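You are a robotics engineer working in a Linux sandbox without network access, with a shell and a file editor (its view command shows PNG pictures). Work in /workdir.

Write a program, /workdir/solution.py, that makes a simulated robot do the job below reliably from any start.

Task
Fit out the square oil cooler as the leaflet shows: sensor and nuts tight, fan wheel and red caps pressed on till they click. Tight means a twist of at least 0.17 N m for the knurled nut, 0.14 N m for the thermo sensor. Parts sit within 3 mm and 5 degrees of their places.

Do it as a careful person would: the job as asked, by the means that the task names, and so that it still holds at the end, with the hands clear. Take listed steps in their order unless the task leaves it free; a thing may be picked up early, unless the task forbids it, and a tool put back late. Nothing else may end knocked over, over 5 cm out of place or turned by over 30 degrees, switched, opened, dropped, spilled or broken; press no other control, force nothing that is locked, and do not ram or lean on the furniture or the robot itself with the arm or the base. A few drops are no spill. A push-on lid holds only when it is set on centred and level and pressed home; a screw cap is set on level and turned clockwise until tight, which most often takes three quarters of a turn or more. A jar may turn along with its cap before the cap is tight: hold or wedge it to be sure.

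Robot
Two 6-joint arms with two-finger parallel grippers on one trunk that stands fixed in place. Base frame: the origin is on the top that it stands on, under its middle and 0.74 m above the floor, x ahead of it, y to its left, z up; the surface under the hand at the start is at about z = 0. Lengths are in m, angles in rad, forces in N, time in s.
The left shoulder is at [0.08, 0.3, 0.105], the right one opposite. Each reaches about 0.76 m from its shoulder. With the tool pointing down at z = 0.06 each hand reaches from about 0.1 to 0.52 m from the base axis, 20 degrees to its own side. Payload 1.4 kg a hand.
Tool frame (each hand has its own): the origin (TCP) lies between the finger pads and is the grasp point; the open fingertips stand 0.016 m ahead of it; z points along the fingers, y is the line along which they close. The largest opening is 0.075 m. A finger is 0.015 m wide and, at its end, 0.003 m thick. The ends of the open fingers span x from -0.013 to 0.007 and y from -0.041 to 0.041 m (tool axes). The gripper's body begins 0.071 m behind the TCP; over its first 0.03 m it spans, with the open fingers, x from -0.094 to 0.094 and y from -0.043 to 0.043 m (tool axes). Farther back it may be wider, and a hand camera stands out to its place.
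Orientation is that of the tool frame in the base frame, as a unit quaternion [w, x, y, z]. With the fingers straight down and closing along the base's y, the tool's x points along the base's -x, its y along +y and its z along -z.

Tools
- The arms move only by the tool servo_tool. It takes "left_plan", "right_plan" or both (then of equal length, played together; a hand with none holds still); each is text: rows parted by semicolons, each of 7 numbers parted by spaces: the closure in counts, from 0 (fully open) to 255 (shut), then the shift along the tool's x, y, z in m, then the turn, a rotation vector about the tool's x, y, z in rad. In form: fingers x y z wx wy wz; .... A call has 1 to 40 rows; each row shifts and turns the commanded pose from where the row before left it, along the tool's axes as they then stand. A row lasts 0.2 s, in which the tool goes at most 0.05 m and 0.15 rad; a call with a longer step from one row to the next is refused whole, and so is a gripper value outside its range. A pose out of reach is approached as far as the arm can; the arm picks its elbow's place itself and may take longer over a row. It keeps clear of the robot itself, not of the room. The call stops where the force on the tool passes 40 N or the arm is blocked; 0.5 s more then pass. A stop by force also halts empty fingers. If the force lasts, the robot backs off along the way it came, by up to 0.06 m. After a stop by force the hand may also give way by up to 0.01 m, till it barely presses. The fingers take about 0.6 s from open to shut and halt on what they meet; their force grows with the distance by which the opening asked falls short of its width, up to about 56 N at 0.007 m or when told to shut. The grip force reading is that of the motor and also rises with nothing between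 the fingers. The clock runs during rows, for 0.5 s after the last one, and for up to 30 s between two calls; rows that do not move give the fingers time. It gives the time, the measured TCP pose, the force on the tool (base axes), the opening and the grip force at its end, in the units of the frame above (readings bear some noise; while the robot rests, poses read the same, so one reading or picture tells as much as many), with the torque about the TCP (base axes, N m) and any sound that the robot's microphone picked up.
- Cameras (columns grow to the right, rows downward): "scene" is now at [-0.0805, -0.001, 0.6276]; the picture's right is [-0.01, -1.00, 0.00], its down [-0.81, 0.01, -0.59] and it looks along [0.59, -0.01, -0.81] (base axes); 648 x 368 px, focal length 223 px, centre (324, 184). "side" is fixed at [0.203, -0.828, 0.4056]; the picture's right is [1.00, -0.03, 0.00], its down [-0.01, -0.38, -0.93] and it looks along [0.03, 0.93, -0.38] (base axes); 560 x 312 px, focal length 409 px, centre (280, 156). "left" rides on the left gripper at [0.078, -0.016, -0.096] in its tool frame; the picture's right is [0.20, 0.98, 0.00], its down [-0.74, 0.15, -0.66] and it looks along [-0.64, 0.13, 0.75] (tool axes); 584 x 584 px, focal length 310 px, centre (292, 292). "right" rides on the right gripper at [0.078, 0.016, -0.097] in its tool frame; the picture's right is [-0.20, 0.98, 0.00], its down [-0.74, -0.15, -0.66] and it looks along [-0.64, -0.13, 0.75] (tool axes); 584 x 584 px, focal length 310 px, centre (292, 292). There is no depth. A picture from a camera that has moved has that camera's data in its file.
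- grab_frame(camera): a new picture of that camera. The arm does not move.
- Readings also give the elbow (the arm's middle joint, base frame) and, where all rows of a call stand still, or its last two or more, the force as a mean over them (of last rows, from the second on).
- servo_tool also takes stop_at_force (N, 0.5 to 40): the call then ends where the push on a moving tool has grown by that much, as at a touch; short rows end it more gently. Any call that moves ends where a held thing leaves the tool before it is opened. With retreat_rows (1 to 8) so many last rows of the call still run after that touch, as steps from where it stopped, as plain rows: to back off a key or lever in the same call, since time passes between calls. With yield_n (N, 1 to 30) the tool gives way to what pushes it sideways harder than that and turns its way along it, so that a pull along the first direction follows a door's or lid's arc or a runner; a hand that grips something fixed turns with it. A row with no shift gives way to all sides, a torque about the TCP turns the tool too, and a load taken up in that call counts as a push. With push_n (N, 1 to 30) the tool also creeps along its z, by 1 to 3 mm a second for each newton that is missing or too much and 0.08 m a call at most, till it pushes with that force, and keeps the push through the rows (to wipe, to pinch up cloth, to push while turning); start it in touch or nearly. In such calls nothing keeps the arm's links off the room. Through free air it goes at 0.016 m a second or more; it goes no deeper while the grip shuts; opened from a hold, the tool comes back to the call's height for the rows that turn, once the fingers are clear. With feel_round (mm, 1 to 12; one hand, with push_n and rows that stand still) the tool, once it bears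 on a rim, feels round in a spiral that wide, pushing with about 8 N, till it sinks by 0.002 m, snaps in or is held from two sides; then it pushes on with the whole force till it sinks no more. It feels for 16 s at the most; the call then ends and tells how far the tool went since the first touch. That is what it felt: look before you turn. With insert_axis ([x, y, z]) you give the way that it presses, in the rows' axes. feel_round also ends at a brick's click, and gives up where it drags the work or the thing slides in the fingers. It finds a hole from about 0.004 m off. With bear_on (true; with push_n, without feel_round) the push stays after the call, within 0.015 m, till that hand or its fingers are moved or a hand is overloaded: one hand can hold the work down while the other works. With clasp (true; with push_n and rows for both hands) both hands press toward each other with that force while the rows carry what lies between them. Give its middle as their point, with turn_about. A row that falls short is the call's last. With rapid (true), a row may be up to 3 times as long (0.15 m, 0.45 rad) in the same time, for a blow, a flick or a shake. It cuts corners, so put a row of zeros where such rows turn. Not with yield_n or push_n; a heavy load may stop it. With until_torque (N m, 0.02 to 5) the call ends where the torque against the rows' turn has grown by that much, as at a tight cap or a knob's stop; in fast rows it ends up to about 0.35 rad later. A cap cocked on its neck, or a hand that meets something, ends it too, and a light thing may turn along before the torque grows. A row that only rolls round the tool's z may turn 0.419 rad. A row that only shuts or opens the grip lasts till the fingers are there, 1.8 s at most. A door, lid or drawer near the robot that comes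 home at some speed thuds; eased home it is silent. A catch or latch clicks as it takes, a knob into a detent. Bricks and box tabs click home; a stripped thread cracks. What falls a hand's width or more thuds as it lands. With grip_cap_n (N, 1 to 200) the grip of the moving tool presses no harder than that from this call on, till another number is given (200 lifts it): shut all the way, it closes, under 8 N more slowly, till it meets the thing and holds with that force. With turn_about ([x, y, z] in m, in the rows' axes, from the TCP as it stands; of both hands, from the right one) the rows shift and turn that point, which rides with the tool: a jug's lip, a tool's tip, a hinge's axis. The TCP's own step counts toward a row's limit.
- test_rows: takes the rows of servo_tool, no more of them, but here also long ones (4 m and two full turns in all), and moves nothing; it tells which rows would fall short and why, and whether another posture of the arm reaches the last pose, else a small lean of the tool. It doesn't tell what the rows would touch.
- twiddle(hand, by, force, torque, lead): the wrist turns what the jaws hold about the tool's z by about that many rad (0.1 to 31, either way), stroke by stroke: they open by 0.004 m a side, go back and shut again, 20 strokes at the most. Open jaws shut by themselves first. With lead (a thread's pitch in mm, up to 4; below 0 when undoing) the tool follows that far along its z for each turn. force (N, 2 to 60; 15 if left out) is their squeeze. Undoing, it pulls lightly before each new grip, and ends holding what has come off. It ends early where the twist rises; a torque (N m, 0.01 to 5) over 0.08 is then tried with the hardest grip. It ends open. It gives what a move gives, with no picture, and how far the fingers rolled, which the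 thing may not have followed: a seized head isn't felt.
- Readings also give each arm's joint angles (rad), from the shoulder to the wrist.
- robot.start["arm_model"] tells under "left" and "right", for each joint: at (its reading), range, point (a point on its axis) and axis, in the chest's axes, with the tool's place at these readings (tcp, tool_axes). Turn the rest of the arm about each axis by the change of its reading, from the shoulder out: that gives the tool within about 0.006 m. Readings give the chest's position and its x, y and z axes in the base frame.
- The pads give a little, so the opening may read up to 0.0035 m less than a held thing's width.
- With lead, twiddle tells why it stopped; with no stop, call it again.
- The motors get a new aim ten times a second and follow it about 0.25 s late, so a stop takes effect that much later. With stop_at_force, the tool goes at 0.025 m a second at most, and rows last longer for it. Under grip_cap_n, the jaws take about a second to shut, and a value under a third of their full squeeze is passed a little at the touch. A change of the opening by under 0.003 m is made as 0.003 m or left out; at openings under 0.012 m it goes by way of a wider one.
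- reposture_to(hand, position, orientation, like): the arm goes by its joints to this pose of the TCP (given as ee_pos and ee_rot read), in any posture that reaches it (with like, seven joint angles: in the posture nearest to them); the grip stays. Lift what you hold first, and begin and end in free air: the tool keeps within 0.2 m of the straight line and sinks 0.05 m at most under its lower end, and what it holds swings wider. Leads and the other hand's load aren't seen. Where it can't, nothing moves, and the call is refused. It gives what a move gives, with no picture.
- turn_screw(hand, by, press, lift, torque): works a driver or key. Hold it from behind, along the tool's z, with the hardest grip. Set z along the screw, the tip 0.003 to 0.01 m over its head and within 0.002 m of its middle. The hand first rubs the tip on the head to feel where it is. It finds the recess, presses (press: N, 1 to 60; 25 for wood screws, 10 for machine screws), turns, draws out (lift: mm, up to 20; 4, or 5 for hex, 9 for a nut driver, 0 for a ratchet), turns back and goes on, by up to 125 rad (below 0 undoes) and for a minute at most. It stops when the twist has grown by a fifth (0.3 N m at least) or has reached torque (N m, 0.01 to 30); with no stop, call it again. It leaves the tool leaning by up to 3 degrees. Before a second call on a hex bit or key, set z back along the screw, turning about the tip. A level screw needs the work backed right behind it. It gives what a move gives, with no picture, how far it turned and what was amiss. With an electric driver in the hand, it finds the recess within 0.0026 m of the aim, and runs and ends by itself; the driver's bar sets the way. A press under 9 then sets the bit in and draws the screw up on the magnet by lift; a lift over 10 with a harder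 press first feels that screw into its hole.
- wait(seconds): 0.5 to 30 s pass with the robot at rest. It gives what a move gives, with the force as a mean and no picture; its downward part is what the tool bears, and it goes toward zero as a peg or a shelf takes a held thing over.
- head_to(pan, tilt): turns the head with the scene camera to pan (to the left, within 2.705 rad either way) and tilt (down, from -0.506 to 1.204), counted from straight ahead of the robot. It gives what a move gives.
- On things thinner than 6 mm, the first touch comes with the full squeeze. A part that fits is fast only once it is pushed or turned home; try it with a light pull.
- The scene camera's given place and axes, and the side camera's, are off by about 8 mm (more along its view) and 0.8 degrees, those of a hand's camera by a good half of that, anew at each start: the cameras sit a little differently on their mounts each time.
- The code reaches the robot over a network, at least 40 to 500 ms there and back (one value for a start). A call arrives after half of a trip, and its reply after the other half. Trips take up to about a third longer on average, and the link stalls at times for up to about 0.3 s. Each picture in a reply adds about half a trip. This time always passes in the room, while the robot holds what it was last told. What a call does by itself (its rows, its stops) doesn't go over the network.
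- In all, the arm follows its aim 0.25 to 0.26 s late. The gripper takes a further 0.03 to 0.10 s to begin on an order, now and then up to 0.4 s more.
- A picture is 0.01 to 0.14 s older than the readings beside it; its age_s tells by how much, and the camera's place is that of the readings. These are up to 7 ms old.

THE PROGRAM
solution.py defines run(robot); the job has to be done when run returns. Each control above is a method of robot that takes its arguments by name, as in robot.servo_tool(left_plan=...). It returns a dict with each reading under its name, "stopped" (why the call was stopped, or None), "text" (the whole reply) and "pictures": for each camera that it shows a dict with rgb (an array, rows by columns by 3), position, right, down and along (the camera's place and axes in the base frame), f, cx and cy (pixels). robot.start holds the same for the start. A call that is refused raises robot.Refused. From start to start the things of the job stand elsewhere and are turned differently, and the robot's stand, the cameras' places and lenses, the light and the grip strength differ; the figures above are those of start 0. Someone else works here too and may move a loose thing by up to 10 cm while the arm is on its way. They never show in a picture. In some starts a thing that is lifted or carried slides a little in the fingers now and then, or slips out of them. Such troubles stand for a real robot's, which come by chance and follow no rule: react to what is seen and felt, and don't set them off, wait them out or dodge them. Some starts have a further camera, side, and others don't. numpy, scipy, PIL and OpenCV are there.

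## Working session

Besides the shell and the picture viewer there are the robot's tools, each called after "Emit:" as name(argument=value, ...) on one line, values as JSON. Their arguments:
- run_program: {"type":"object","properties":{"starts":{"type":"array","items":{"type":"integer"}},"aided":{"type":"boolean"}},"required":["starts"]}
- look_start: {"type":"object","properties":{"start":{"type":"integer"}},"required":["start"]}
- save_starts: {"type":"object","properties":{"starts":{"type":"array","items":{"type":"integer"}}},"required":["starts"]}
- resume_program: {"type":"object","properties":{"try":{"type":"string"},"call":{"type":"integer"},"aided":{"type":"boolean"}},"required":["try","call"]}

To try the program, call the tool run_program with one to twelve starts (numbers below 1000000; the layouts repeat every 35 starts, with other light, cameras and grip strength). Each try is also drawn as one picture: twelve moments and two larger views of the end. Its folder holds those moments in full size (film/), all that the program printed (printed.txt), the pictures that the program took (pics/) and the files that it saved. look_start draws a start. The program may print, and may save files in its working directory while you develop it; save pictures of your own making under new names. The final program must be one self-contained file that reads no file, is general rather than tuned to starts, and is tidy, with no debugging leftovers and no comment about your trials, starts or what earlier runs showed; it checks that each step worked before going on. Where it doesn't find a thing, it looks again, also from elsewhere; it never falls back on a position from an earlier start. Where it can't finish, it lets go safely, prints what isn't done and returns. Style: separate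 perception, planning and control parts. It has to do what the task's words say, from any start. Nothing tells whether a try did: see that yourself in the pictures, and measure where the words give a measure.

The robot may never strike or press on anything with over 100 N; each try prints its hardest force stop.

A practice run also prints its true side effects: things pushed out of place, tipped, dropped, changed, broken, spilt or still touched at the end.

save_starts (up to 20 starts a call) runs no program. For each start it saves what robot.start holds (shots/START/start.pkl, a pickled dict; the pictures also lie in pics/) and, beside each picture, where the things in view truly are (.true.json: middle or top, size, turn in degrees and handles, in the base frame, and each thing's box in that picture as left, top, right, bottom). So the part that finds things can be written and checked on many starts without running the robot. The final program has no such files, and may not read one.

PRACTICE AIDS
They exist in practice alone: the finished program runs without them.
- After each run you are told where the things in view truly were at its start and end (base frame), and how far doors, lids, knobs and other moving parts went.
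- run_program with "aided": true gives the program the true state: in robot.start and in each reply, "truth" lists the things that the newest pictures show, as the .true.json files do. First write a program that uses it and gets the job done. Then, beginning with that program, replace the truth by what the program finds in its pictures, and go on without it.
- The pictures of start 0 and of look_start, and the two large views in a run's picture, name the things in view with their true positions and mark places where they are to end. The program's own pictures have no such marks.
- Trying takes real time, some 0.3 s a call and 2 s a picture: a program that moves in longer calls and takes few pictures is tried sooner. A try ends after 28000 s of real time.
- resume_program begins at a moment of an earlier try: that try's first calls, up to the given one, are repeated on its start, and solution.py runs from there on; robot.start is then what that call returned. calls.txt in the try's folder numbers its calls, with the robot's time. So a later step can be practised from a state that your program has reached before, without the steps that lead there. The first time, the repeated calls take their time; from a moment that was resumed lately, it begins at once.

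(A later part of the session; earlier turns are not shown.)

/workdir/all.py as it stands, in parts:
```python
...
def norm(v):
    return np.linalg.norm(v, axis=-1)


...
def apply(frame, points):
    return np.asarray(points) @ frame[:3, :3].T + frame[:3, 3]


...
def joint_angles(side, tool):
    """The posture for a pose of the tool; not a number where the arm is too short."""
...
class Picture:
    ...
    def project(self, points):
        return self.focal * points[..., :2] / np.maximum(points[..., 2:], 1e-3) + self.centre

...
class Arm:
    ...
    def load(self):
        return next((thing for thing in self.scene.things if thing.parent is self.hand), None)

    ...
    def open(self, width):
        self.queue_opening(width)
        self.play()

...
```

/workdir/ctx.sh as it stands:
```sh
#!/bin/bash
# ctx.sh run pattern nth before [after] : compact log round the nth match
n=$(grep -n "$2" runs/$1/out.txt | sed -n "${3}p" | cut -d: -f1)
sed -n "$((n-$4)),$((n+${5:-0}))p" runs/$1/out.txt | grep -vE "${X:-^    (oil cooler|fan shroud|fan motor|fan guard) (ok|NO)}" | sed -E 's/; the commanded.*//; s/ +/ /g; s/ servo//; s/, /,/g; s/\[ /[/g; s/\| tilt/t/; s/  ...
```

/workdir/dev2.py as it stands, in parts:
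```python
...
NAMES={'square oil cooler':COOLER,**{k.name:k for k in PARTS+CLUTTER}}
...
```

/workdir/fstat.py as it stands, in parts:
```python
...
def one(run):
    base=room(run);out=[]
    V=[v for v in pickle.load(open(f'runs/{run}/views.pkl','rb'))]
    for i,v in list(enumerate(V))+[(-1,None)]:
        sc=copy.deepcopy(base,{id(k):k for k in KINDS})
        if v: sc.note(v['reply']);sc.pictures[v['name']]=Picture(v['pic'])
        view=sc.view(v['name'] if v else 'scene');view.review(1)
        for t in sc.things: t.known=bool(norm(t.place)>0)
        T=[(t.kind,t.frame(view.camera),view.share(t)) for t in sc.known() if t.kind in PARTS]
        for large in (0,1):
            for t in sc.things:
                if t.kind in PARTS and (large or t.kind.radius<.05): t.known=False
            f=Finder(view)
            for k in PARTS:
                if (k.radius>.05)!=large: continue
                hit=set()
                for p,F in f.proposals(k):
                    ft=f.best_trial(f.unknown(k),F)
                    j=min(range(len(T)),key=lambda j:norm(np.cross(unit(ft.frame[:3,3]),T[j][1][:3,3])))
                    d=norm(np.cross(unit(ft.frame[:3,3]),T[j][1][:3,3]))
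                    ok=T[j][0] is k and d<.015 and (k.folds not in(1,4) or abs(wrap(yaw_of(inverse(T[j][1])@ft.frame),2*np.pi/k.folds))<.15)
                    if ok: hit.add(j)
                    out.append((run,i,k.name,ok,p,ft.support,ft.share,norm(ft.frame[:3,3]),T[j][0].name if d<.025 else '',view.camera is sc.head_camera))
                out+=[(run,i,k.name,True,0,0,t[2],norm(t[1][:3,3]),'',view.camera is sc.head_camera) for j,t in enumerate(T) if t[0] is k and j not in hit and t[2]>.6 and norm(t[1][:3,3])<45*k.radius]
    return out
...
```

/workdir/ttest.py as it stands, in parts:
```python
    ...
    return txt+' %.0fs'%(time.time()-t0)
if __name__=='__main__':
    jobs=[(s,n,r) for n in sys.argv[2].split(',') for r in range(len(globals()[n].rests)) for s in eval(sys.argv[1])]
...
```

```bash
cd /workdir; for s in 9 12; do ./ctx.sh 020_start$s slipped 1 6 1; done; ./ctx.sh 019_start27 slipped 1 5 0;./ctx.sh 019_start27 slipped 2 5 0; ./ctx.sh 019_start7 slipped 1 4 0;  ./ctx.sh 016_start0 slipped 1 4 0;  ./ctx.sh 016_start3 slipped 1 3 0; grep -c 'grip_cap_n' runs/020_start{6,8,9,12,14,27,29}/out.txt | tr '\n' ' '; grep -c '^TAKE' runs/0{16,19,20}*/out.txt | tr '\n' ' '
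```

```text
#503 l 1 p [478.8 47.9 20.3] F [1.5,-0.8,0.3] w 39.8 0.0  lag [0.4 -0.5 -3. ]
#504 l 1 {G 42} p [478. 48.6 20.4] F [1.7,-1.5,1.6] w 22.6 40.1 
#505 l 4 p [471.5 52.9 46.4] F [-0.3,-0.8,-2.3] w 22.6 40.3 
PLAN left score 0.87 lean 10 seat [-72. 72. 121.] cpu 0.0
#506 l 16 p [434.5 277.1 149.3] F [-0.5,-0.6,0.1] w 0.0 0.1 ['stopped in row 10 : the held thing left the tool
PRINT Setback: the knurled nut slipped out of the fingers.
#507 l 1 p [434.7 276.3 149.1] F [-0.1,0.2,-0.2] w 36.0 0.1 
#526 l 2 p [177.7 -1. 24.2] F [-0.5,-0.5,2.5] w 39.7 0.1  lag [-0.1 -0.5 -0.5]
#527 l 2 p [177.2 0.1 20.9] F [-0.2,0.3,1.4] w 39.7 0.1  lag [-0.6 0.6 -0.1]
#528 l 1 {G 42} p [177.1 0.3 20.1] F [0.2,-1.4,1.8] w 22.7 42.5 
#529 l 4 p [177.5 1. 47.7] F [-1.6,1.2,-1.5] w 7.4 0.0 ['stopped in row 4 : the held thing left the tool
PRINT Setback: the knurled nut slipped out of the fingers.
#530 l 1 p [177.3 1. 47.6] F [-0.1,-0.5,-0.5] w 35.5 0.0 
 lag [-0.1 -0.4 -0.1]
#494 l 1 {G 25} p [442.6 351.8 18.8] F [-1.6,0.1,1.3] w 22.7 23.8 
#495 l 4 p [441.5 352. 46.1] F [-0.5,-0.2,-2.1] w 22.7 23.4 
PLAN left score 0.82 lean 20 seat [-72. 72. 121.] cpu 0.0
#496 l 10 p [335. 313.7 199.1] F [-0.3,0.8,-2.5] w 8.0 0.1 ['stopped in row 9 : the held thing left the tool
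PRINT Trying again: the knurled nut slipped out of the fingers.
 lag [0.1 0.4 1. ]
#711 l 2 p [343.8 312.3 142.4] F [2.8,-1.5,1.4] w 40.0 0.2  lag [0.4 0.7 0.1]
#712 l 1 {G 25} p [344.3 311.9 142. ] F [2.0,-0.1,0.7] w 23.0 24.5 
#713 l 4 p [343.4 311.7 171.8] F [-0.1,0.8,-0.7] w 0.0 4.4 ['stopped in row 4 : the held thing left the tool
PRINT Trying again: the knurled nut slipped out of the fingers.
#287 l 1 {G 50} p [611.2 608.2 23.9] F [-0.7,-0.8,0.2] w 40.0 51.7 
#288 l 3 p [608.3 605.6 40.4] F [2.2,0.8,-1.7] w 40.0 51.8 
PLAN left score 0.57 lean 55 seat [0. 0. 28.] cpu 0.0
#289 l 33 p [553.2 655.2 152.8] F [0.5,0.3,-0.2] w 0.0 40.5 ['stopped in row 5 : the held thing left the tool
PRINT Trying again: the fan wheel slipped out of the fingers.
#230 l 5 p [441.3 263.3 70.2] F [-0.5,0.4,-4.5] w 46.0 37.9  lag [-1.9 0.5 -8. ]
PLAN left score 0.64 lean 5 seat [0. 0. 4.] cpu 0.0
#231 l 20 p [428.4 263.9 213.7] F [0.0,-0.9,0.9] w 17.2 0.1 ['stopped in row 6 : the held thing left the tool
PRINT Trying again: the fan motor slipped out of the fingers.
 lag [0.1 -0.3 0.1]
#226 l 1 {G 50} p [210.7 599.8 59.7] F [0.2,-0.3,2.7] w 4.0 54.0 
#227 l 5 p [209.1 598.4 99.7] F [0.1,0.0,0.1] w 0.0 41.9 ['stopped in row 5 : the held thing left the tool
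PRINT Trying again: the fan shroud slipped out of the fingers.
runs/020_start6/out.txt:90 runs/020_start8/out.txt:76 runs/020_start9/out.txt:85 runs/020_start12/out.txt:96 runs/020_start14/out.txt:86 runs/020_start27/out.txt:79 runs/020_start29/out.txt:93 runs/016_start0/out.txt:13 runs/016_start1/out.txt:5 runs/016_start3/out.txt:18 runs/016_start6/out.txt:5 runs/019_start0/out.txt:16 runs/019_start1/out.txt:16 runs/019_start11/out.txt:19 runs/019_start12/out.txt:21 runs/019_start14/out.txt:13 runs/019_start19/out.txt:16 runs/019_start27/out.txt:25 runs/019_start29/out.txt:3 runs/019_start6/out.txt:24 runs/019_start7/out.txt:23 runs/019_start8/out.txt:17 runs/019_start9/out.txt:11 runs/020_start12/out.txt:23 runs/020_start14/out.txt:20 runs/020_start15/out.txt:78 runs/020_start17/out.txt:55 runs/020_start18/out.txt:80 runs/020_start20/out.txt:26 runs/020_start21/out.txt:21 runs/020_start27/out.txt:18 runs/020_start29/out.txt:23 runs/020_start6/out.txt:22 runs/020_start8/out.txt:19 runs/020_start9/out.txt:23 
```

```bash
cd /workdir; cat show.py; cat > fall.py <<'E'
"""crops round fallen things, by truth: fall.py name mintilt maxdist"""
from dev2 import *
def cases(name,runs,mint=20,maxd=.22):
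    for run in runs:
        if not os.path.exists(f'runs/{run}/views.pkl'): continue
        V=pickle.load(open(f'runs/{run}/views.pkl','rb'))
        for i,v in enumerate(V):
            if v['name']=='scene': continue
            T=[t for t in v['truth'] or [] if t['name']==name and t['tilt']>mint]
            F=[f for f in v['fits'] if f['kind']==name and f['share']>.2]
            for t in T:
                if not F: continue
                f=min(F,key=lambda f:norm(apply(v['cam']@f['frame'],NAMES[name].middle)-t['centre']))
                p=apply(f['frame'],NAMES[name].middle)
                if norm(apply(v['cam'],p)-t['centre'])<.035 and norm(p)<maxd: yield run,i,v,t,p,f
if __name__=='__main__':
    name=sys.argv[1];tiles=[];seen={}
    for run,i,v,t,p,f in cases(name,['020_start%d'%s for s in(15,17,18,21)],float(sys.argv[2]),float(sys.argv[3])):
        key=(run,f['held'],round(t['tilt']/45),tuple(np.round(np.array(t['centre'])/.05)) if not f['held'] else 0);seen[key]=seen.get(key,0)+1
        if seen[key]>1: continue
        P=Picture(v['pic']);c=P.project(p);r=int(P.focal*.024/p[2])
        im=cv2.resize(cv2.getRectSubPix(P.rgb,(2*r,2*r),tuple(map(float,c))),(200,200),interpolation=cv2.INTER_CUBIC)
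        cv2.putText(im,'%s:%d T%d d%.2f'%(run[9:],i,t['tilt'],norm(p)),(2,12),0,.42,(0,0,255),1);tiles.append(im)
    if len(tiles)>24: tiles=[tiles[int(k)] for k in np.linspace(0,len(tiles)-1,24)]
    tiles+=[tiles[0]*0]*(-len(tiles)%6);cv2.imwrite('v/a.png',np.vstack([np.hstack(tiles[k:k+6]) for k in range(0,len(tiles),6)])[...,::-1])
E
ls -la runs/020_start1[578]/views.pkl; python3 fall.py 'knurled nut' 20 .3; cp v/a.png v/b.png;  python3 fall.py 'port cap' 20 .3
```

```text
"""show.py run view[,view..] [scale] [radius]: outlines as believed after the view"""
from dev2 import *
K={k.name:k for k in KINDS}
V_=pickle.load(open(f'runs/{sys.argv[1]}/views.pkl','rb'));ims=[]
sc=float(sys.argv[3]) if len(sys.argv)>3 else 1.5
for i in map(int,sys.argv[2].split(',')):
    v=V_[i];pic=Picture(v['pic']);best={}
    for f in v['fits']:
        if f['share']>0.03 and (f['kind'] not in best or f['support']>best[f['kind']]['support']): best[f['kind']]=f
    items=[(K[f['kind']].solids,f['frame'],[(K[n].solids,T) for n,T in f['others']]+[(gripper_blocks(v['hands'][v['name']][1]),f['tool'])]) for f in best.values()] if not os.environ.get('RAW') else []
    ims.append(draw(pic,items,sc,crop=(300,300,float(sys.argv[4])) if len(sys.argv)>4 else None))
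mont(ims,int(os.environ.get('C',2)),rot=True)
-rw-r--r-- 1 agent agent 297353975 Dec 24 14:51 runs/020_start15/views.pkl
-rw-r--r-- 1 agent agent 170960168 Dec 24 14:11 runs/020_start17/views.pkl
-rw-r--r-- 1 agent agent 564618183 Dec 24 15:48 runs/020_start18/views.pkl
```

View /workdir/v/b.png

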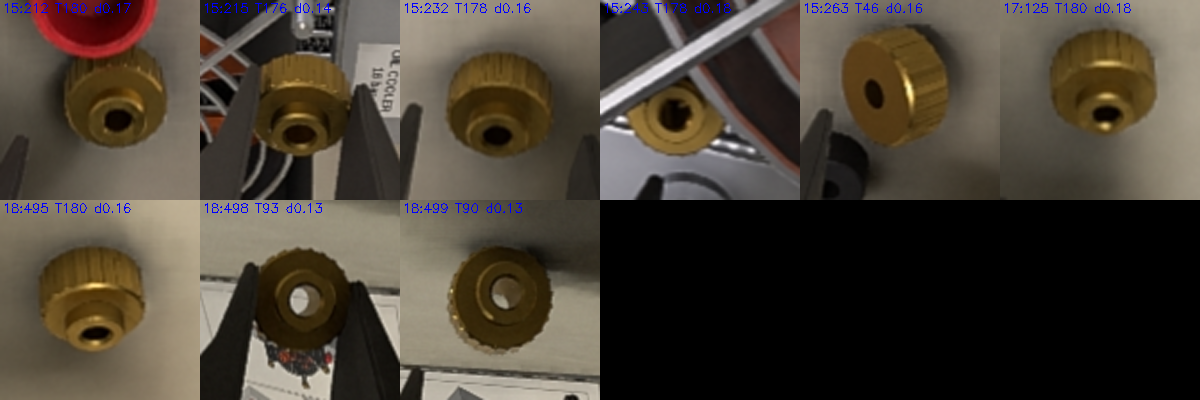

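View /workdir/v/a.png

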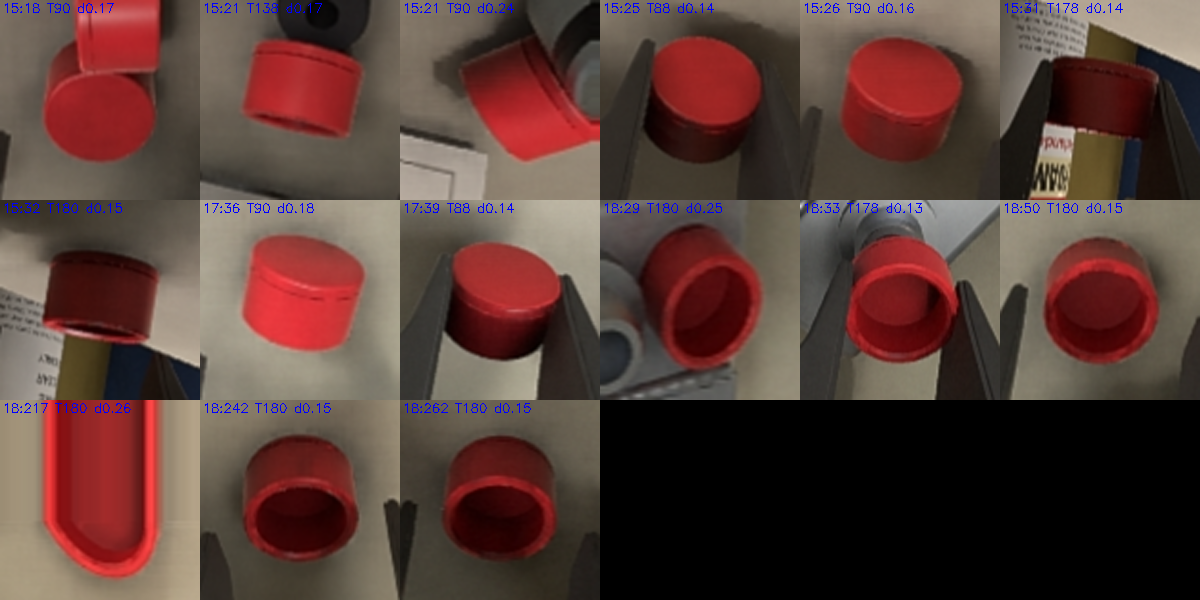

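```bash
cd /workdir; ls; df -h . | tail -1; cat lib.py; cat dims5.py | head -50
```

```text
__pycache__
all.py
ba0.pkl
ba0.py
cfit.py
col0.py
ctx.sh
dev.py
dev2.py
dev3.py
dims1.pkl
dims1.py
dims2.pkl
dims2.py
dims3.pkl
dims3.py
dims4.py
dims5.py
dims6.py
dims7.py
dims8.py
dims9.py
drops.py
ed.py
estat.py
exp.py
fake.py
fall.py
fing0.py
fing1.py
fmiss.py
fstat.pkl
fstat.py
ftest.py
grip0.py
held.py
hstat.py
kfit.py
kfit2.py
kfit3.py
kfit4.py
kin.py
lay.py
leaf.json
lg.sh
lib.py
lint.py
ltest.py
mont.py
p1.py
pics
plot.py
plotlay.py
prof.py
ptest.out
ptest.py
room0.py
room1.py
room2.py
rstat.py
runs
shots
show.py
solution.py
src
src_016
src_019
src_020
start0
t1.py
t2.py
t3.py
ttest.py
v
wstat.py
/dev/vda        252G  9.0G   73G  11% /
import glob,pickle,sys,os
exec(compile(''.join(open(f).read() for f in sorted(glob.glob('/workdir/src/*.py'))),'/workdir/all.py','exec'))
open('/workdir/all.py','w').write(''.join(open(f).read() for f in sorted(glob.glob('/workdir/src/*.py'))))
from mont import mont
np.set_printoptions(precision=2,suppress=True,linewidth=190)
def draw(pic,items,scale=2,gamma=.75,crop=None):
    im=((pic.rgb[...,::-1]/255.)**gamma*255).astype('u1')
    im=cv2.resize(im,None,fx=scale,fy=scale,interpolation=cv2.INTER_CUBIC)
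    for k,it in enumerate(items):
        o=Outline(pic,*it)
        for p in o.pixels: cv2.circle(im,tuple(int(v) for v in np.round(((p+.5)*scale-.5)*8)),7,[(0,255,0),(255,0,255),(255,255,0),(0,0,255)][k%4],-1,cv2.LINE_AA,3)
    if crop is not None:
        x,y,r=[int(v*scale) for v in crop];im=np.pad(im,((r,r),(r,r),(0,0)))[max(y,0):y+2*r,max(x,0):x+2*r]
    return im
def fit_dims(make,d,views,free,widths=(2.5,1.5,1.0,.8,.8),sig=3.,verbose=True):
    """views: dicts with pic, guess, cov, covers, (twist); make(d,view)->solids ; d in mm"""
    d=dict(d);d0=dict(d)
    for w in widths:
        H=np.eye(len(free))/sig**2;g=np.array([d0[k]-d[k] for k in free])/sig**2
        for v in views:
            S=make(d,v)
            f=settle_outline(v['pic'],S,v['guess'],v['cov'],v['covers'],v.get('twist',np.zeros(6)),(w,));v['fit']=f
            tw=v['twist']=to_twist(inverse(v['guess'])@f.frame)
            o=Outline(v['pic'],S,f.frame,v['covers'])
            if len(o)<8: continue
            off,wt=o.edges(int(2.5*w+2));b=wt*np.exp(-.5*(off/w)**2);tot=b.sum(1);want=(b*off).sum(1)/(tot+1e-9);tr=tot/(tot+.25)
            v['res']=(o.stroke,b.max(1),want)
            tr=tr/(.3*w*w*(1+np.bincount(o.stroke,tr)[o.stroke]/8))
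            eye=inverse(f.frame)[:3,3];Jd=[]
            for k in free:
                for eps in(1e-3,-1e-3):
                    P=np.vstack([s[0] for so in make({**d,k:d[k]+eps},v) for s in so.strokes(eye)])
                    if len(P)==len(o.shown):break
                Jd.append(((v['pic'].project(apply(f.frame,P[o.shown]))-o.pixels)*o.inward).sum(1)/eps)
            Jd=np.array(Jd).T;Jp=o.slope;K=np.linalg.inv(v['cov'])
            A=(Jp.T*tr)@Jp+K;B=(Jp.T*tr)@Jd;gp=(Jp.T*tr)@want-K@tw
            H+=(Jd.T*tr)@Jd-B.T@np.linalg.solve(A,B);g+=(Jd.T*tr)@want-B.T@np.linalg.solve(A,gp)
        for k,s in zip(free,np.linalg.solve(H,g)): d[k]+=s
        if verbose: print(w,'support',round(np.mean([v['fit'].support for v in views]),3))
    print(', '.join(f'{k}={d[k]:.2f}' for k in free));print(np.sqrt(np.diag(np.linalg.inv(H))))
    st,b,wn=[np.concatenate([v['res'][i] for v in views if 'res' in v]) for i in range(3)]
    print(' '.join(f'{i}:{b[st==i].mean():.2f}/{(b*wn)[st==i].sum()/(b[st==i].sum()+1e-9):.1f}' for i in np.unique(st)))
    return d
def V(*a): return np.array(a,float)*MM

def joint_twists(side, angles):
    return np.array([adjoint(frame)[:, 3 + axis] for frame, axis in zip(link_frames(side, angles), AXES)]).T
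from dev2 import *
KN={k.name:k for k in KINDS}
def gather(kind,pat='runs/008*/views.pkl',share=.6,dist=.24,held=False):
    out=[]
    for f in sorted(glob.glob(pat)):
        for r in pickle.load(open(f,'rb')):
            for t in r['fits']:
                if t['kind']==kind.name and t['share']>share and norm(t['guess'][:3,3])<dist and t['held']==held and r['name']!='scene':
                    cov=[(gripper_blocks(r['hands'][r['name']][1]),t['tool'])]+[(KN[k].solids,F) for k,F in t['others'] if KN[k] in PARTS and norm(F[:3,3])<norm(t['guess'][:3,3])+KN[k].radius]
                    out.append(dict(pic=Picture(r['pic']),guess=t['guess'],cov=t['cov']*1.5+spread(*[1*MM]*3,.3*DEG,.3*DEG,3*DEG),covers=cov,src=(f,r['n'])))
    return out
def go(kind,make,d,fixed=(),views=None,**k):
    views=views or gather(kind,**k)
    for it in range(2):
        for v in views:
            v['fit']=fit_outline(v['pic'],make(d),v['guess'],v['cov'],v['covers']);v['twist']=to_twist(inverse(v['guess'])@v['fit'].frame)
        import io,contextlib
        with contextlib.redirect_stdout(io.StringIO() if it==0 else sys.stdout):
            d=fit_dims(make,d,views,[k for k in d if k not in fixed],(4,3,2,1.5,1,.8,.8)[2*it:],verbose=False)
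    print(kind.name,np.array([v['fit'].support for v in views]))
    views.sort(key=lambda v:norm(v['guess'][:3,3]));out=[]
    for v in views[:2]:
        c=apply(v['fit'].frame,UP*kind.height/2);r=np.hypot(kind.radius,kind.height/2)*1.15*v['pic'].focal/c[2]
        out.append(cv2.resize(draw(v['pic'],[(make(d),v['fit'].frame,v['covers'])],210/r,.6,(*v['pic'].project(c),r)),(420,420))[::-1,::-1])
    return out
def guard(d,v=None):
    out=[tube(d['r'],d['z0'],d['z1'],t=0,s=-1,f=-1)]
    out+=[tube(d[k]+d['w'],d['z'],d['z'],d[k]-d['w'],gap=5,t=0,h=0) for k in'abcde']
    for corner in CORNERS:
        spoke=upright(yaw=np.arctan2(corner[1],corner[0]))
        out+=[tube(d['er'],0,d['ez'],d['eb'],corner,t=0,h=0,f=0),Rod(*apply(spoke,mm((17,0,d['sz']),(94,0,d['sz']))),d['sr']*MM)]
    return out
def wheel(d,v=None):
    out=[tube(d['r'],d['z0'],d['z1'],t=0,s=0,f=0),tube(d['r'],0,14)]
    blade=np.array([[d[k+c] for c in'xyz'] for k in'abcde'])
    for turn in turned(2,np.arange(7)*2*np.pi/7):
        corners=apply(turn,blade);out+=chain(corners)+[Block(mm(*corners,*(corners-UP)))]
    return out
def motor(d,v=None): return [tube(24,d['z0'],d['z1'],t=0,s=0,f=0),tube(24,d['b0'],d['b1'],t=1,f=-1),tube(d['r'],d['z1'],d['z2'],s=0,t=0)]
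def sensor(d,v=None):
    foot,top=([apply(turn,(0,d['h'],z)) for turn in turned(2,np.arange(6)*np.pi/3)] for z in(d['z0'],d['z1']))
    out=chain(foot,0,2,True)+chain(top,0,2,True)+[Block(mm(*foot,*top))]+[l for e in zip(foot,top) for l in chain(e,0,2)]
    return out+[tube(d['r'],d['z1'],d['z2'],t=0,s=-1,f=-1),tube(d['s'],0,d['z0'],s=0,f=0)]
def cap(d,v=None): return [tube(d['r'],d['z0'],d['z1'],t=0,s=0,f=0)]
def spacer(d,v=None): return [tube(d['r'],d['z0'],d['z1'],d['b'],t=0,h=0,s=-1,f=-1)]
def nut(d,v=None): return [tube(d['r'],d['z0'],d['z1'],d['b'],t=0,h=-1,s=0,f=0),tube(d['s'],0,d['z0'],s=0,f=0)]
if __name__=='__main__':
    I=go(MOTOR,motor,dict(z0=0,z1=27,b0=14,b1=21,r=4,z2=39.5))
    I+=go(CAP,cap,dict(r=13,z0=0,z1=15.7))
    I+=go(SPACER,spacer,dict(r=10,z0=0,z1=12,b=3.6))
```

```bash
cd /workdir; cat > fl.sh <<'E'
#!/bin/bash
# fl.sh RUN : fall log
grep -E 'DROP|FALLFIND|GAVE|^PLAN' runs/$1/out.txt | awk '/DROP|FALLF|GAVE/{k=3} k>0{print;k--}' | sed -E 's/ +/ /g; s/\([^)]*\) //; s/ ?FALLFIND (thermo|port|rubber|knurled|fan) [a-z]+/ F/; s/ yaw [-0-9.]+//; s/\. / /g; s/\.\]/]/g; s/score //; s/RELAY.*/RELAY/; s/seat .*/seat/; s/ cpu.*//; s/lean /l/; s/ z\[/[/; s/tilt /T/; s/(l|r)(eft|ight) /\1/' | sed -z 's/\nPLAN/ P/g' | grep -v 'F none' | uniq | cut -c1-150
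E
chmod +x fl.sh; for s in 18 20 21; do echo == $s; ./fl.sh 020_start$s; done; ./ctx.sh 020_start15 'held up' 1 4 3;  ./ctx.sh 020_start15 'held up' 3 8 0; ./ctx.sh 020_start20 'would meet' 1 5 0; ./ctx.sh 020_start21 'would meet' 1 5 0;  ./ctx.sh 020_start18 'out of the arm' 1 7 0
```

```text
== 18
DROP thermo sensor row 4 of 26
 F [ 529 -170 12] T91 True true [ 532 -169][-6 29] T90 P r0.45 l100 RELAY
 F [ 529 -169 12] T91 False true [ 532 -169][-6 29] T90 P r0.44 l100 RELAY P r0.48 l100 RELAY
DROP port cap row 10 of 16
 F [378 213 51] T2 True true [381 215][45 61] T180 P l0.36 l35 RELAY
 F [379 214 52] T1 False true [381 215][45 61] T180 P l0.51 l10 RELAY P l0.68 l10 seat
GAVE UP port cap P l0.78 l0 RELAY P r0.57 l15 seat
DROP port cap row 8 of 9
 F [162 -4 8] T179 True true [164 -1][ 0 16] T180 P r0.09 l150 RELAY
 F [ 340 -250 8] T177 True true [ 341 -247][ 0 16] T180 P r0.11 l150 RELAY
 F [ 338 -249 8] T5 False true [ 341 -247][ 0 16] T180 P r0.58 l10 seat P r0.72 l10 seat
GAVE UP port cap P r0.79 l0 RELAY P r0.79 l0 RELAY
DROP rubber spacer row 13 of 22
 F [115 102 10] T92 True true [117 104][-4 24] T90 P r0.42 l40 RELAY
 F [113 104 10] T90 False true [117 104][-4 24] T90 P r0.46 l40 RELAY P r0.58 l40 RELAY
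DROP rubber spacer row 10 of 26
 F [ 460 -251 6] T0 True true [ 463 -250][ 0 12] T0 P r0.65 l0 RELAY
 F [ 503 -131 6] T0 True true [ 506 -129][ 0 12] T0 P r0.74 l5 RELAY
 F [ 503 -130 6] T0 False true [ 506 -129][ 0 12] T0 P r0.74 l5 RELAY P r0.76 l5 RELAY
DROP rubber spacer row 8 of 15
 F [364 -60 6] T9 True true [365 -57][ 0 17] T16 P r0.60 l5 RELAY
 F [379 11 62] T94 False true [365 -57][ 0 17] T16 P r0.37 l35 RELAY
 F [463 260 11] T88 True true [392 173][45 57] T0
GAVE UP rubber spacer P r0.42 l10 RELAY P r0.43 l10 RELAY
DROP rubber spacer row 11 of 31
 F [ 458 -126 6] T0 True true [ 460 -124][ 0 12] T0 P r0.43 l0 RELAY
 F [ 458 -126 6] T0 False true [ 460 -124][ 0 12] T0 P r0.43 l0 RELAY P r0.36 l0 RELAY
DROP knurled nut row 5 of 16
 F [436 -87 8] T2 True true [438 -86][ 0 16] T0 P l0.50 l15 seat
 F [ 409 -276 9] T3 True true [ 411 -281][ 0 16] T0 P r0.68 l5 RELAY
 F [435 -92 9] T3 True true [438 -86][ 0 16] T0 P l0.60 l15 seat
 F [435 -88 8] T4 False true [438 -86][ 0 16] T0 P l0.74 l20 RELAY P l0.73 l25 RELAY
DROP knurled nut row 3 of 13
 F [ 350 -140 11] T45 True true [ 357 -135][ 0 16] T180 P r0.70 l15 RELAY
 F [ 354 -138 8] T177 False true [ 357 -135][ 0 16] T180 P l0.20 l140 RELAY P l0.30 l140 RELAY
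DROP knurled nut row 10 of 15
 F [305 -23 53] T5 True true [307 -22][45 61] T0 P l0.53 l10 seat
 F [ 457 -306 8] T3 True true [ 466 -315][ 0 16] T0 P r0.51 l10 seat
 F [ 709 -111 11] T86 True true [ 466 -315][ 0 16] T0
GAVE UP knurled nut P r0.47 l5 RELAY P r0.48 l5 RELAY
DROP knurled nut row 8 of 23
 F [ 375 -151 8] T2 True true [ 378 -149][ 0 16] T0 P l0.43 l20 seat
 F [ 375 -153 8] T3 False true [ 378 -149][ 0 16] T0 P r0.47 l0 RELAY P r0.48 l0 RELAY
== 20
DROP thermo sensor row 5 of 13
 F [406 -95 17] T1 True true [409 -95][ 0 35] T0 P r0.75 l0 RELAY
 F [406 -95 17] T0 False true [409 -95][ 0 35] T0 P r0.75 l0 RELAY P r0.75 l0 RELAY
DROP fan shroud row 7 of 19
 F [316 348 29] T1 False true [316 347][ 0 60] T0 P l0.69 l20 seat P l0.81 l20 seat
DROP fan motor row 8 of 17
 F [119 191 80] T145 True true [511 70][-18 54] T145 P r0.02 l145 RELAY
 F [117 359 19] T137 True true [511 70][-18 54] T145 P l0.11 l105 RELAY
 F [506 68 18] T140 True true [511 70][-18 54] T145 P l0.28 l115 RELAY
 F [508 67 19] T147 False true [511 70][-18 54] T145 P l0.26 l120 RELAY P l0.38 l120 RELAY
DROP fan wheel row 9 of 26
 F [451 336 12] T0 False true [456 339][ 0 24] T0 P l0.98 l5 seat P l0.99 l5 seat
DROP fan guard row 8 of 15
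 F [196 100 160] T17 False true [273 -96][-1 68] T14
== 21
DROP thermo sensor row 6 of 16
 F [ 514 -140 12] T90 True true [ 522 -134][-6 29] T90 P r0.27 l115 RELAY
 F [ 514 -140 12] T91 False true [ 522 -134][-6 29] T90 P r0.26 l115 RELAY P r0.37 l115 RELAY
DROP fan shroud row 9 of 18
 F [312 171 77] T3 False true [316 175][ 43 112] T3 P l0.74 l20 seat P l0.81 l20 seat
DROP fan motor row 12 of 15
 F [291 13 67] T81 True true [327 74][ 55 130] T65
 port cap ok 0.67 1.00 sur 1.0 d[-0.7 -1.3 2.7] (275.2 598.1 13.0 t 53.9 -19.5 yaw -19.9) true [305. 594.] z[-5. 31.] tilt 90
TAKE port cap (275.2 598.1 13.0 t 53.9 -19.5 yaw -19.9) real 341 cpu 50
PLAN left score 0.45 lean 50 RELAY [382. 458. -0.] cpu 5.7
#123 l 14 p [320. 624.2 49. ] F [-0.9,0.1,-1.0] w 41.8 0.0 
PRINT Setback: the arm was held up on its way.
#124 l 1 p [319.9 624.1 48.8] F [-4.2,-1.0,-1.1] w 41.8 0.1 
#125 l 3 p [331.3 630.6 60.2] F [1.4,0.5,-1.0] w 41.8 0.2  lag [10.6 6.1 -0. ]
#151 l 1 p [301. 616.1 15.6] F [-6.8,-4.0,-2.1] w 41.8 0.0  lag [-2.1 -1.5 -0.7]
#152 l 1 p [301.8 616.8 15.7] F [-3.2,-1.1,-0.7] w 41.8 0.1  lag [-1.4 -0.8 -0.6]
#153 l 1 {G 28} p [303.5 616.7 15.1] F [-4.6,-2.3,0.1] w 25.2 27.9 
#154 l 4 p [312.3 624.1 25.3] F [1.0,0.8,-3.4] w 25.2 27.6 ['left hand out of reach,approached as far as the arm can: row 3 (row 3: joint 4 at its end (1 is at the should
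PLAN left score 0.54 lean 50 RELAY [230. 617. -0.] cpu 0.7
#155 l 36 p [232. 624.5 62.4] F [4.1,1.2,0.2] w 25.2 27.8 
PRINT Setback: the arm was held up on its way.
#89 view 24 thermo sensor ok 0.79 0.79 sur 0.6 d[0.1 0. -0.1] (166.1 215.7 64.5 t -0.3 0.2 yaw -6.2) true [168. 216.] z[65. 100.] tilt 1
#90 l 3 p [167.5 222.5 87. ] F [2.3,-0.1,0.8] w 22.6 31.4  lag [0.8 0.3 2.7]
#91 l 7 p [167.5 222.5 87. ] F [1.8,0.3,0.4] w 22.6 30.1 ["left hand out of reach,approached as far as the arm can: row 1 (row 1: the arm would meet the robot's body; sho
#53 r 27 p [285.8 -299.3 275. ] F [0.4,-0.1,-2.6] w 33.7 0.1 
#54 l 19 p [146.8 54.7 66.7] F [0.1,0.8,2.3] w 39.1 0.0 
#55 view 17 thermo sensor ok 0.75 1.00 sur 1.5 d[5.1 -7.6 -0.2] (147.7 26.1 11.7 t -19.5 53.9 yaw 109.9) true [149. 47.] z[-6. 29.] tilt 90
#56 l 5 p [146.7 55.1 64.7] F [0.7,1.0,2.1] w 39.1 0.1 ["left hand out of reach,approached as far as the arm can: row 1 (row 1: the arm would meet the robot's body; short
#2465 l 35 p [472.2 -86.8 69.4] F [1.7,-1.6,1.2] w 39.5 0.0 
#2466 view 470 knurled nut ok 0.72 1.00 sur 1.3 d[0.8 -0.8 1.5] (486.1 -91.5 0.0 t 0.0 0.0 yaw 0.4) true [489. -90.] z[0. 16.] tilt 0
#2467 l 4 p [475.9 -90.4 44.9] F [-5.7,6.2,-1.8] w 39.5 0.1  lag [-1.1 1.2 -0.3]
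#2468 view 471 knurled nut ok 0.68 1.00 sur 1.3 d[0.3 -0.8 0.7] (486.1 -91.6 0.0 t 0.0 0.0 yaw 0.4) true [489. -90.] z[0. 16.] tilt 0
PRINT Setback: a pose is out of the arm's reach.
```

```bash
cd /workdir; head -60 runs/020_start15/out.txt | grep -vE 'lag' | sed -E 's/ +/ /g; s/\| tilt[^y]*//; s/ z\[.*//' | cut -c1-150; for r in runs/020*; do echo -n "$r "; grep 'oil cooler ok' $r/out.txt | sed -n '3p;$p' | sed -E 's/.*\(([-0-9.]+ [-0-9.]+ [-0-9.]+) .*yaw ([-0-9.]+)\) true (\[[^]]*\]).*yaw (.*)/\1 y\2 \3 \4/' | tr '\n' '|'; echo; done
```

```text
#1 pic scene view 0
 FOUND oil cooler (273.2 183.7 -0.0 yaw -89.4) true [297. 187.]
 FOUND fan guard (153.4 -74.5 0.0 yaw 7.7) true [174. -70.]
 FOUND scrap tray (274.0 -303.2 -0.0 yaw 92.2) None
 FOUND fan motor (457.2 407.1 0.0 yaw -0.0) true [484. 411.]
#2 pic left view 1
 fan motor ok sup 0.78 share 0.23 sur 3.0 d[35. 2.5 10.1] (458.7 411.4 0.0 yaw -0.0) true [484. 411.]
 FOUND fan wheel (483.0 542.0 -0.0 yaw 22.3) true [512. 541.]
 FOUND port cap (417.2 186.8 -0.0 yaw 0.3) true [441. 188.]
 FOUND port cap (473.7 284.6 -0.0 yaw -0.0) true [499. 284.]
 FOUND knurled nut (395.0 256.4 -0.0 yaw -0.1) true [420. 257.]
#3 pic right view 2
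 scrap tray ok sup 0.59 share 0.50 sur 3.7 d[ -8.4 -36. -13.2] (280.4 -300.0 -0.0 yaw 91.4) 
 FOUND burnt insulator (394.2 -306.0 -0.0 yaw -0.0) None
 FOUND thermo sensor (443.2 -151.8 0.0 yaw -19.1) true [ 466. -157.]
 FOUND knurled nut (456.8 -103.2 0.0 yaw 0.0) true [ 479. -108.]
#4 t12 l servo 11 p [282.6 300.3 283.6] F [0.8, 2.3, 4.6] [0.01, 0.03, -0.04] w 75.1 0.1 
#5 t14 r servo 8 p [ 283.1 -299.7 278.1] F [0.6, 0.2, 2.0] [0.02, 0.03, 0.01] w 75.1 0.1 
#6 pic scene view 3
 FOUND fan shroud (221.9 458.0 0.0 yaw 71.2) true [242. 457.]
SEARCH ['knurled nut', 'knurled nut', 'rubber spacer']
#7 t18 r servo 10 p [260.5 -75.4 172.4] F [-3.1, -2.2, -2.9] [0.01, -0.06, 0.03] w 75.1 0.1 
#8 pic right view 4
 oil cooler ok sup 0.68 share 0.52 sur 1.6 d[ 3.2 -6.1 -3.4] (278.4 186.4 -0.0 yaw -89.0) true [297. 187.]
 fan guard ok sup 0.77 share 0.40 sur 2.0 d[-0.9 -0.6 1.2] (160.2 -72.7 0.0 yaw 8.0) true [174. -70.]
 fan motor ok sup 0.70 share 0.64 sur 2.2 d[-0.3 0.7 1.4] (461.0 411.7 0.0 yaw -0.0) true [484. 411.]
 knurled nut ok sup 0.41 share 0.57 sur 0.8 d[3.5 1.5 0. ] (399.0 257.6 0.0 yaw -0.1) true [420. 257.]
 FOUND knurled nut (363.1 -19.2 0.0 yaw -0.0) true [379. -20.]
 FOUND rubber spacer (313.2 -61.8 -0.0 yaw 0.0) true [328. -62.]
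#9 t24 r servo 10 p [ 283.6 -298.7 276.4] F [0.7, 1.5, 3.6] [0.06, 0.05, 0.05] w 75.1 0.0 
#10 t30 l servo 27 p [148.5 503.3 187.7] F [-0.5, -0.4, -1.9] [0.09, -0.04, 0.0] w 75.1 0.1 
#11 pic left view 5
 fan shroud ok sup 0.73 share 0.74 sur 2.5 d[16.7 -3.1 5.2] (217.9 459.2 0.0 yaw 71.2) true [242. 457.]
#12 t35 l servo 14 p [427. 376.8 195.3] F [-4.5, -0.8, -3.2] [0.03, -0.05, 0.03] w 75.1 0.1 
#13 pic left view 6
 fan shroud ok sup 0.65 share 0.72 sur 1.4 d[-2.2 -4.7 -2.2] (218.1 458.8 0.0 yaw 71.1) true [242. 457.]
 fan wheel ok sup 0.84 share 0.89 sur 1.8 d[1.5 1.5 0.4] (486.1 544.7 -0.0 yaw 22.1) true [512. 541.]
 fan motor ok sup 0.72 share 1.00 sur 3.0 d[-0.4 1.2 -0.3] (460.1 413.8 0.0 yaw -0.0) true [484. 411.]
#14 t41 l servo 16 p [278. 299.1 276. ] F [0.5, 1.5, 2.8] [-0.05, 0.04, 0.02] w 75.1 0.1 
#15 t43 r servo 9 p [ 418.7 -156.9 172.5] F [-2.7, -2.0, -0.6] [-0.07, 0.03, 0.02] w 75.1 0.0 
#16 pic right view 7
 thermo sensor ok sup 0.78 share 1.00 sur 2.3 d[ 5.5 -1.4 -1. ] (444.8 -151.5 -0.0 yaw -17.6) true [ 466. -157.]
 knurled nut ok sup 0.69 share 1.00 sur 0.6 d[ 0.1 -0.2 -0.6] (458.4 -102.7 0.0 yaw 0.0) true [ 479. -108.]
 FOUND knurled nut (576.2 -121.8 -0.0 yaw -0.0) true [ 594. -129.]
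 FOUND rubber spacer (491.8 -196.9 -0.0 yaw 0.0) true [ 510. -203.]
 FOUND rubber spacer (545.1 -51.9 -0.0 yaw 0.1) true [563. -60.]
#17 t48 r servo 9 p [ 283.9 -299.5 278.1] F [1.4, 1.3, 2.0] [0.02, -0.09, 0.02] w 75.1 0.0 
#18 t51 l servo 11 p [110.1 85.3 175.2] F [1.3, 0.2, 1.6] [-0.01, -0.04, -0.02] w 75.1 0.1 
#19 pic left view 8
 oil cooler ok sup 0.68 share 0.73 sur 2.4 d[5.9 6.1 3.2] (276.1 187.3 -0.1 yaw -89.2) true [297. 187.]
 fan guard ok sup 0.68 share 0.90 sur 0.6 d[-0.2 -0.4 0. ] (157.1 -71.4 0.0 yaw 7.8) true [174. -70.]
 fan wheel ok sup 0.80 share 0.56 sur 3.0 d[-1.3 2.1 -1.1] (486.9 543.3 -0.1 yaw 22.0) true [512. 541.]
 port cap ok sup 0.80 share 0.70 sur 0.5 d[-0.3 0.1 -0.1] (419.7 189.2 -0.0 yaw 0.3) true [441. 188.]
 rubber spacer ok sup 0.86 share 0.49 sur 0.4 d[ 0. -0.1 0.1] (310.1 -61.2 0.0 yaw 0.0) true [328. -62.]
#20 t59 l servo 26 p [484.1 500.9 209.7] F [-3.0, -2.3, -2.2] [0.01, -0.02, -0.03] w 75.1 0.0 
#21 pic left view 9
 fan wheel ok sup 0.84 share 1.00 sur 0.8 d[-0. -0.7 -1.2] (486.8 543.2 -0.1 yaw 22.0) true [512. 541.]
#22 t64 l servo 18 p [284.9 299.8 278.2] F [1.4, -0.3, 2.7] [0.01, -0.05, 0.05] w 75.1 0.0 
#23 t68 r servo 17 p [ 330.2 -261. 207.7] F [-1.6, 0.5, -1.4] [-0.02, 0.01, 0.06] w 75.1 0.1 
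#24 pic right view 10
runs/020_start12 291.6 187.6 0.0 y-96.9 [291. 187.] -97.0|294.1 188.3 -0.0 y-97.0 [292. 186.] -97.0|
runs/020_start14 253.7 114.7 -0.0 y-91.3 [259. 121.] -91.0|252.8 112.6 -0.1 y-91.6 [259. 121.] -91.0|
runs/020_start15 276.1 188.2 -0.0 y-89.3 [297. 187.] -90.0|275.8 189.6 -0.1 y-90.1 [297. 187.] -90.0|
runs/020_start17 272.4 196.4 0.0 y-93.0 [279. 194.] -93.0|271.5 197.2 -0.1 y-93.0 [279. 194.] -93.0|
runs/020_start18 331.2 86.7 0.0 y100.7 [335.  89.] 101.0|332.9 87.9 -0.0 y100.4 [335.  89.] 101.0|
runs/020_start20 231.2 113.3 0.0 y103.6 [234. 113.] 104.0|230.2 111.7 0.0 y104.1 [233. 114.] 104.0|
runs/020_start21 286.2 86.7 -0.0 y-80.3 [293.  92.] -80.0|286.5 88.2 -0.0 y-80.2 [293.  92.] -80.0|
runs/020_start27 271.0 240.4 -0.0 y-90.1 [275. 240.] -90.0|272.7 242.9 -0.0 y-90.3 [275. 240.] -90.0|
runs/020_start29 322.6 291.3 -0.1 y-90.3 [325. 290.] -90.0|323.5 292.5 -0.0 y-90.5 [326. 290.] -90.0|
runs/020_start6 291.7 124.6 -0.0 y-83.2 [289. 125.] -83.0|292.2 125.5 -0.0 y-83.0 [290. 125.] -83.0|
runs/020_start8 288.4 308.8 -0.0 y-10.6 [290. 301.] -11.0|286.2 309.5 0.0 y-10.1 [289. 301.] -11.0|
runs/020_start9 296.1 278.8 0.0 y-73.4 [299. 277.] -74.0|297.3 280.0 0.0 y-73.1 [299. 277.] -73.0|
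```

```bash
cd /workdir; python3 - <<'E'
from dev2 import *
C=pickle.load(open('runs/020_start15/calls.pkl','rb'))
for n,name,k,r,aims in C:
    if name=='servo_tool' and (n in(120,121,123,125,126,154,155,157) or 'force' in (r['stopped'] or '')):
        h='left' if 'left_plan' in k else 'right'
        print(n,h,np.round(np.array(r[h+'_ee_pos'])*1e3),np.round(aims[h][:3,3]*1e3),r[h+'_joint angles'],joint_angles(h,aims[h]),[l[:400] for l in r['text'].split('\n') if 'reach' in l or 'stopped' in l])
E
./ctx.sh 020_start15 'held up' 1 22 0 | head -12; grep -n 'held up' runs/020_start15/out.txt | cut -d: -f1 | tr '\n' ' '
```

```text
120 left [292. 631.  33.] [292. 631.  30.] [-0.949, 0.433, 0.0, 1.651, 0.885, 1.347, -1.297] [ 0.95  0.44  0.08  0.88 -0.22  1.3 ] []
121 left [291. 630.  55.] [292. 632.  61.] [-0.948, 0.414, 0.0, 1.587, 0.976, 1.347, -1.295] [ 0.95  0.41 -0.    0.99 -0.22  1.3 ] []
123 left [320. 624.  49.] [303. 610.  50.] [-0.62, 0.846, 0.0, 1.122, 1.361, 2.11, -0.817] [ 0.62  0.86 -0.44  1.47  0.53  0.82] []
125 left [331. 631.  60.] [324. 625.  64.] [-0.618, 0.841, 0.0, 1.072, 1.354, 2.108, -0.81] [ 0.62  0.83 -0.48  1.39  0.54  0.81] []
126 right [ 282. -301.  280.] [ 281. -302.  281.] [-0.007, -0.415, 0.0, 1.574, 1.346, 1.569, 0.0] [-0.   -0.41 -0.01  1.36 -0.01  0.01] []
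154 left [312. 624.  25.] [304. 618.  59.] [-0.627, 0.909, 0.0, 1.131, 1.363, 2.115, -0.852] [ 0.63  0.86 -0.48  1.49  0.55  0.85] ['left hand out of reach, approached as far as the arm can: row 3 (row 3: joint 4 at its end (1 is at the shoulder); short by 0.012 m and 0.0 rad)']
155 left [232. 624.  62.] [250. 640.  37.] [-0.812, 0.422, 0.0, 1.665, 1.154, 2.438, 1.674] [ 0.81  0.43  0.19  0.92  0.85 -1.69] []
157 right [ 281. -301.  280.] [ 281. -302.  281.] [-0.007, -0.417, 0.0, 1.574, 1.346, 1.571, 0.0] [-0.   -0.41 -0.01  1.36 -0.01  0.01] []
1093 left [575. 595. 162.] [290. 174. 160.] [-0.459, 0.909, 0.0, 0.501, 1.201, 1.531, -1.805] [-0.47  0.04  0.06  1.36 -0.05  0.03] ['left hand out of reach, approached as far as the arm can: row 5 (row 5: joint 4 at its end (1 is at the shoulder); short by 0.021 m and 0.035 rad)', 'stopped in row 6 (left hand): the force on the tool passed its limit at 40 N (the readings are from after the stop); the commanded pose is now the measured one']
1406 left [ 431. -101.  108.] [371. -77.  63.] [0.806, 0.939, 0.0, 0.552, 1.164, 1.504, -0.042] [-1.12  0.97 -0.76  1.31  0.54  0.96] ['stopped in row 3 (left hand): the force on the tool passed its limit at 40 N (the readings are from after the stop); the commanded pose is now the measured one']
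#112 l 3 p [514.9 413.6 35.6] F [1.3,0.4,1.9] w 42.2 0.0  lag [0.7 -1.6 0.8]
#113 l 1 {G 28} p [514.2 414.1 32.1] F [0.4,-0.2,0.7] w 24.8 26.9 
#114 l 4 p [512.6 414.3 64.8] F [0.4,-1.0,-2.5] w 24.8 26.8 
PLAN left score 0.46 lean 100 RELAY [281. 597. -0.] cpu 0.7
#115 l 16 p [291.9 627.3 42.3] F [1.9,1.5,-0.4] w 24.8 27.4 
#116 view 25 fan wheel ok 0.73 0.45 sur 2.2 d[0.5 2.5 2.1] (491.0 543.5 -0.0 t -0.0 0.0 yaw 21.9) true [512. 541.] z[0. 24.] tilt 0
 port cap ok 0.58 0.82 sur 1.2 d[-1.6 -1.8 2.2] (273.9 596.9 28.5 t 54.2 -18.6 yaw -29.4) true [304. 593.] z[9. 46.] tilt 88
#117 l 4 p [292.1 632.5 34.2] F [0.2,-0.8,0.1] w 24.8 26.9  lag [1.3 1.7 1.4]
#118 l 3 p [291.9 631.7 28.6] F [-1.4,-2.8,0.4] w 24.8 26.4  lag [0.9 1.1 3.3]
#119 l 1 p [291.4 630.4 31.6] F [-1.7,-3.1,-1.0] w 24.8 27.2  lag [0.3 -0. 3.3]
#120 l 1 p [291.6 631.4 32.7] F [-0.6,-1.0,-1.4] w 35.9 0.0 
#121 l 3 p [291. 629.9 55.4] F [-0.4,-0.7,-1.3] w 35.9 0.1 
314 349 376 382 388 2273 2299 2997 3013 
```

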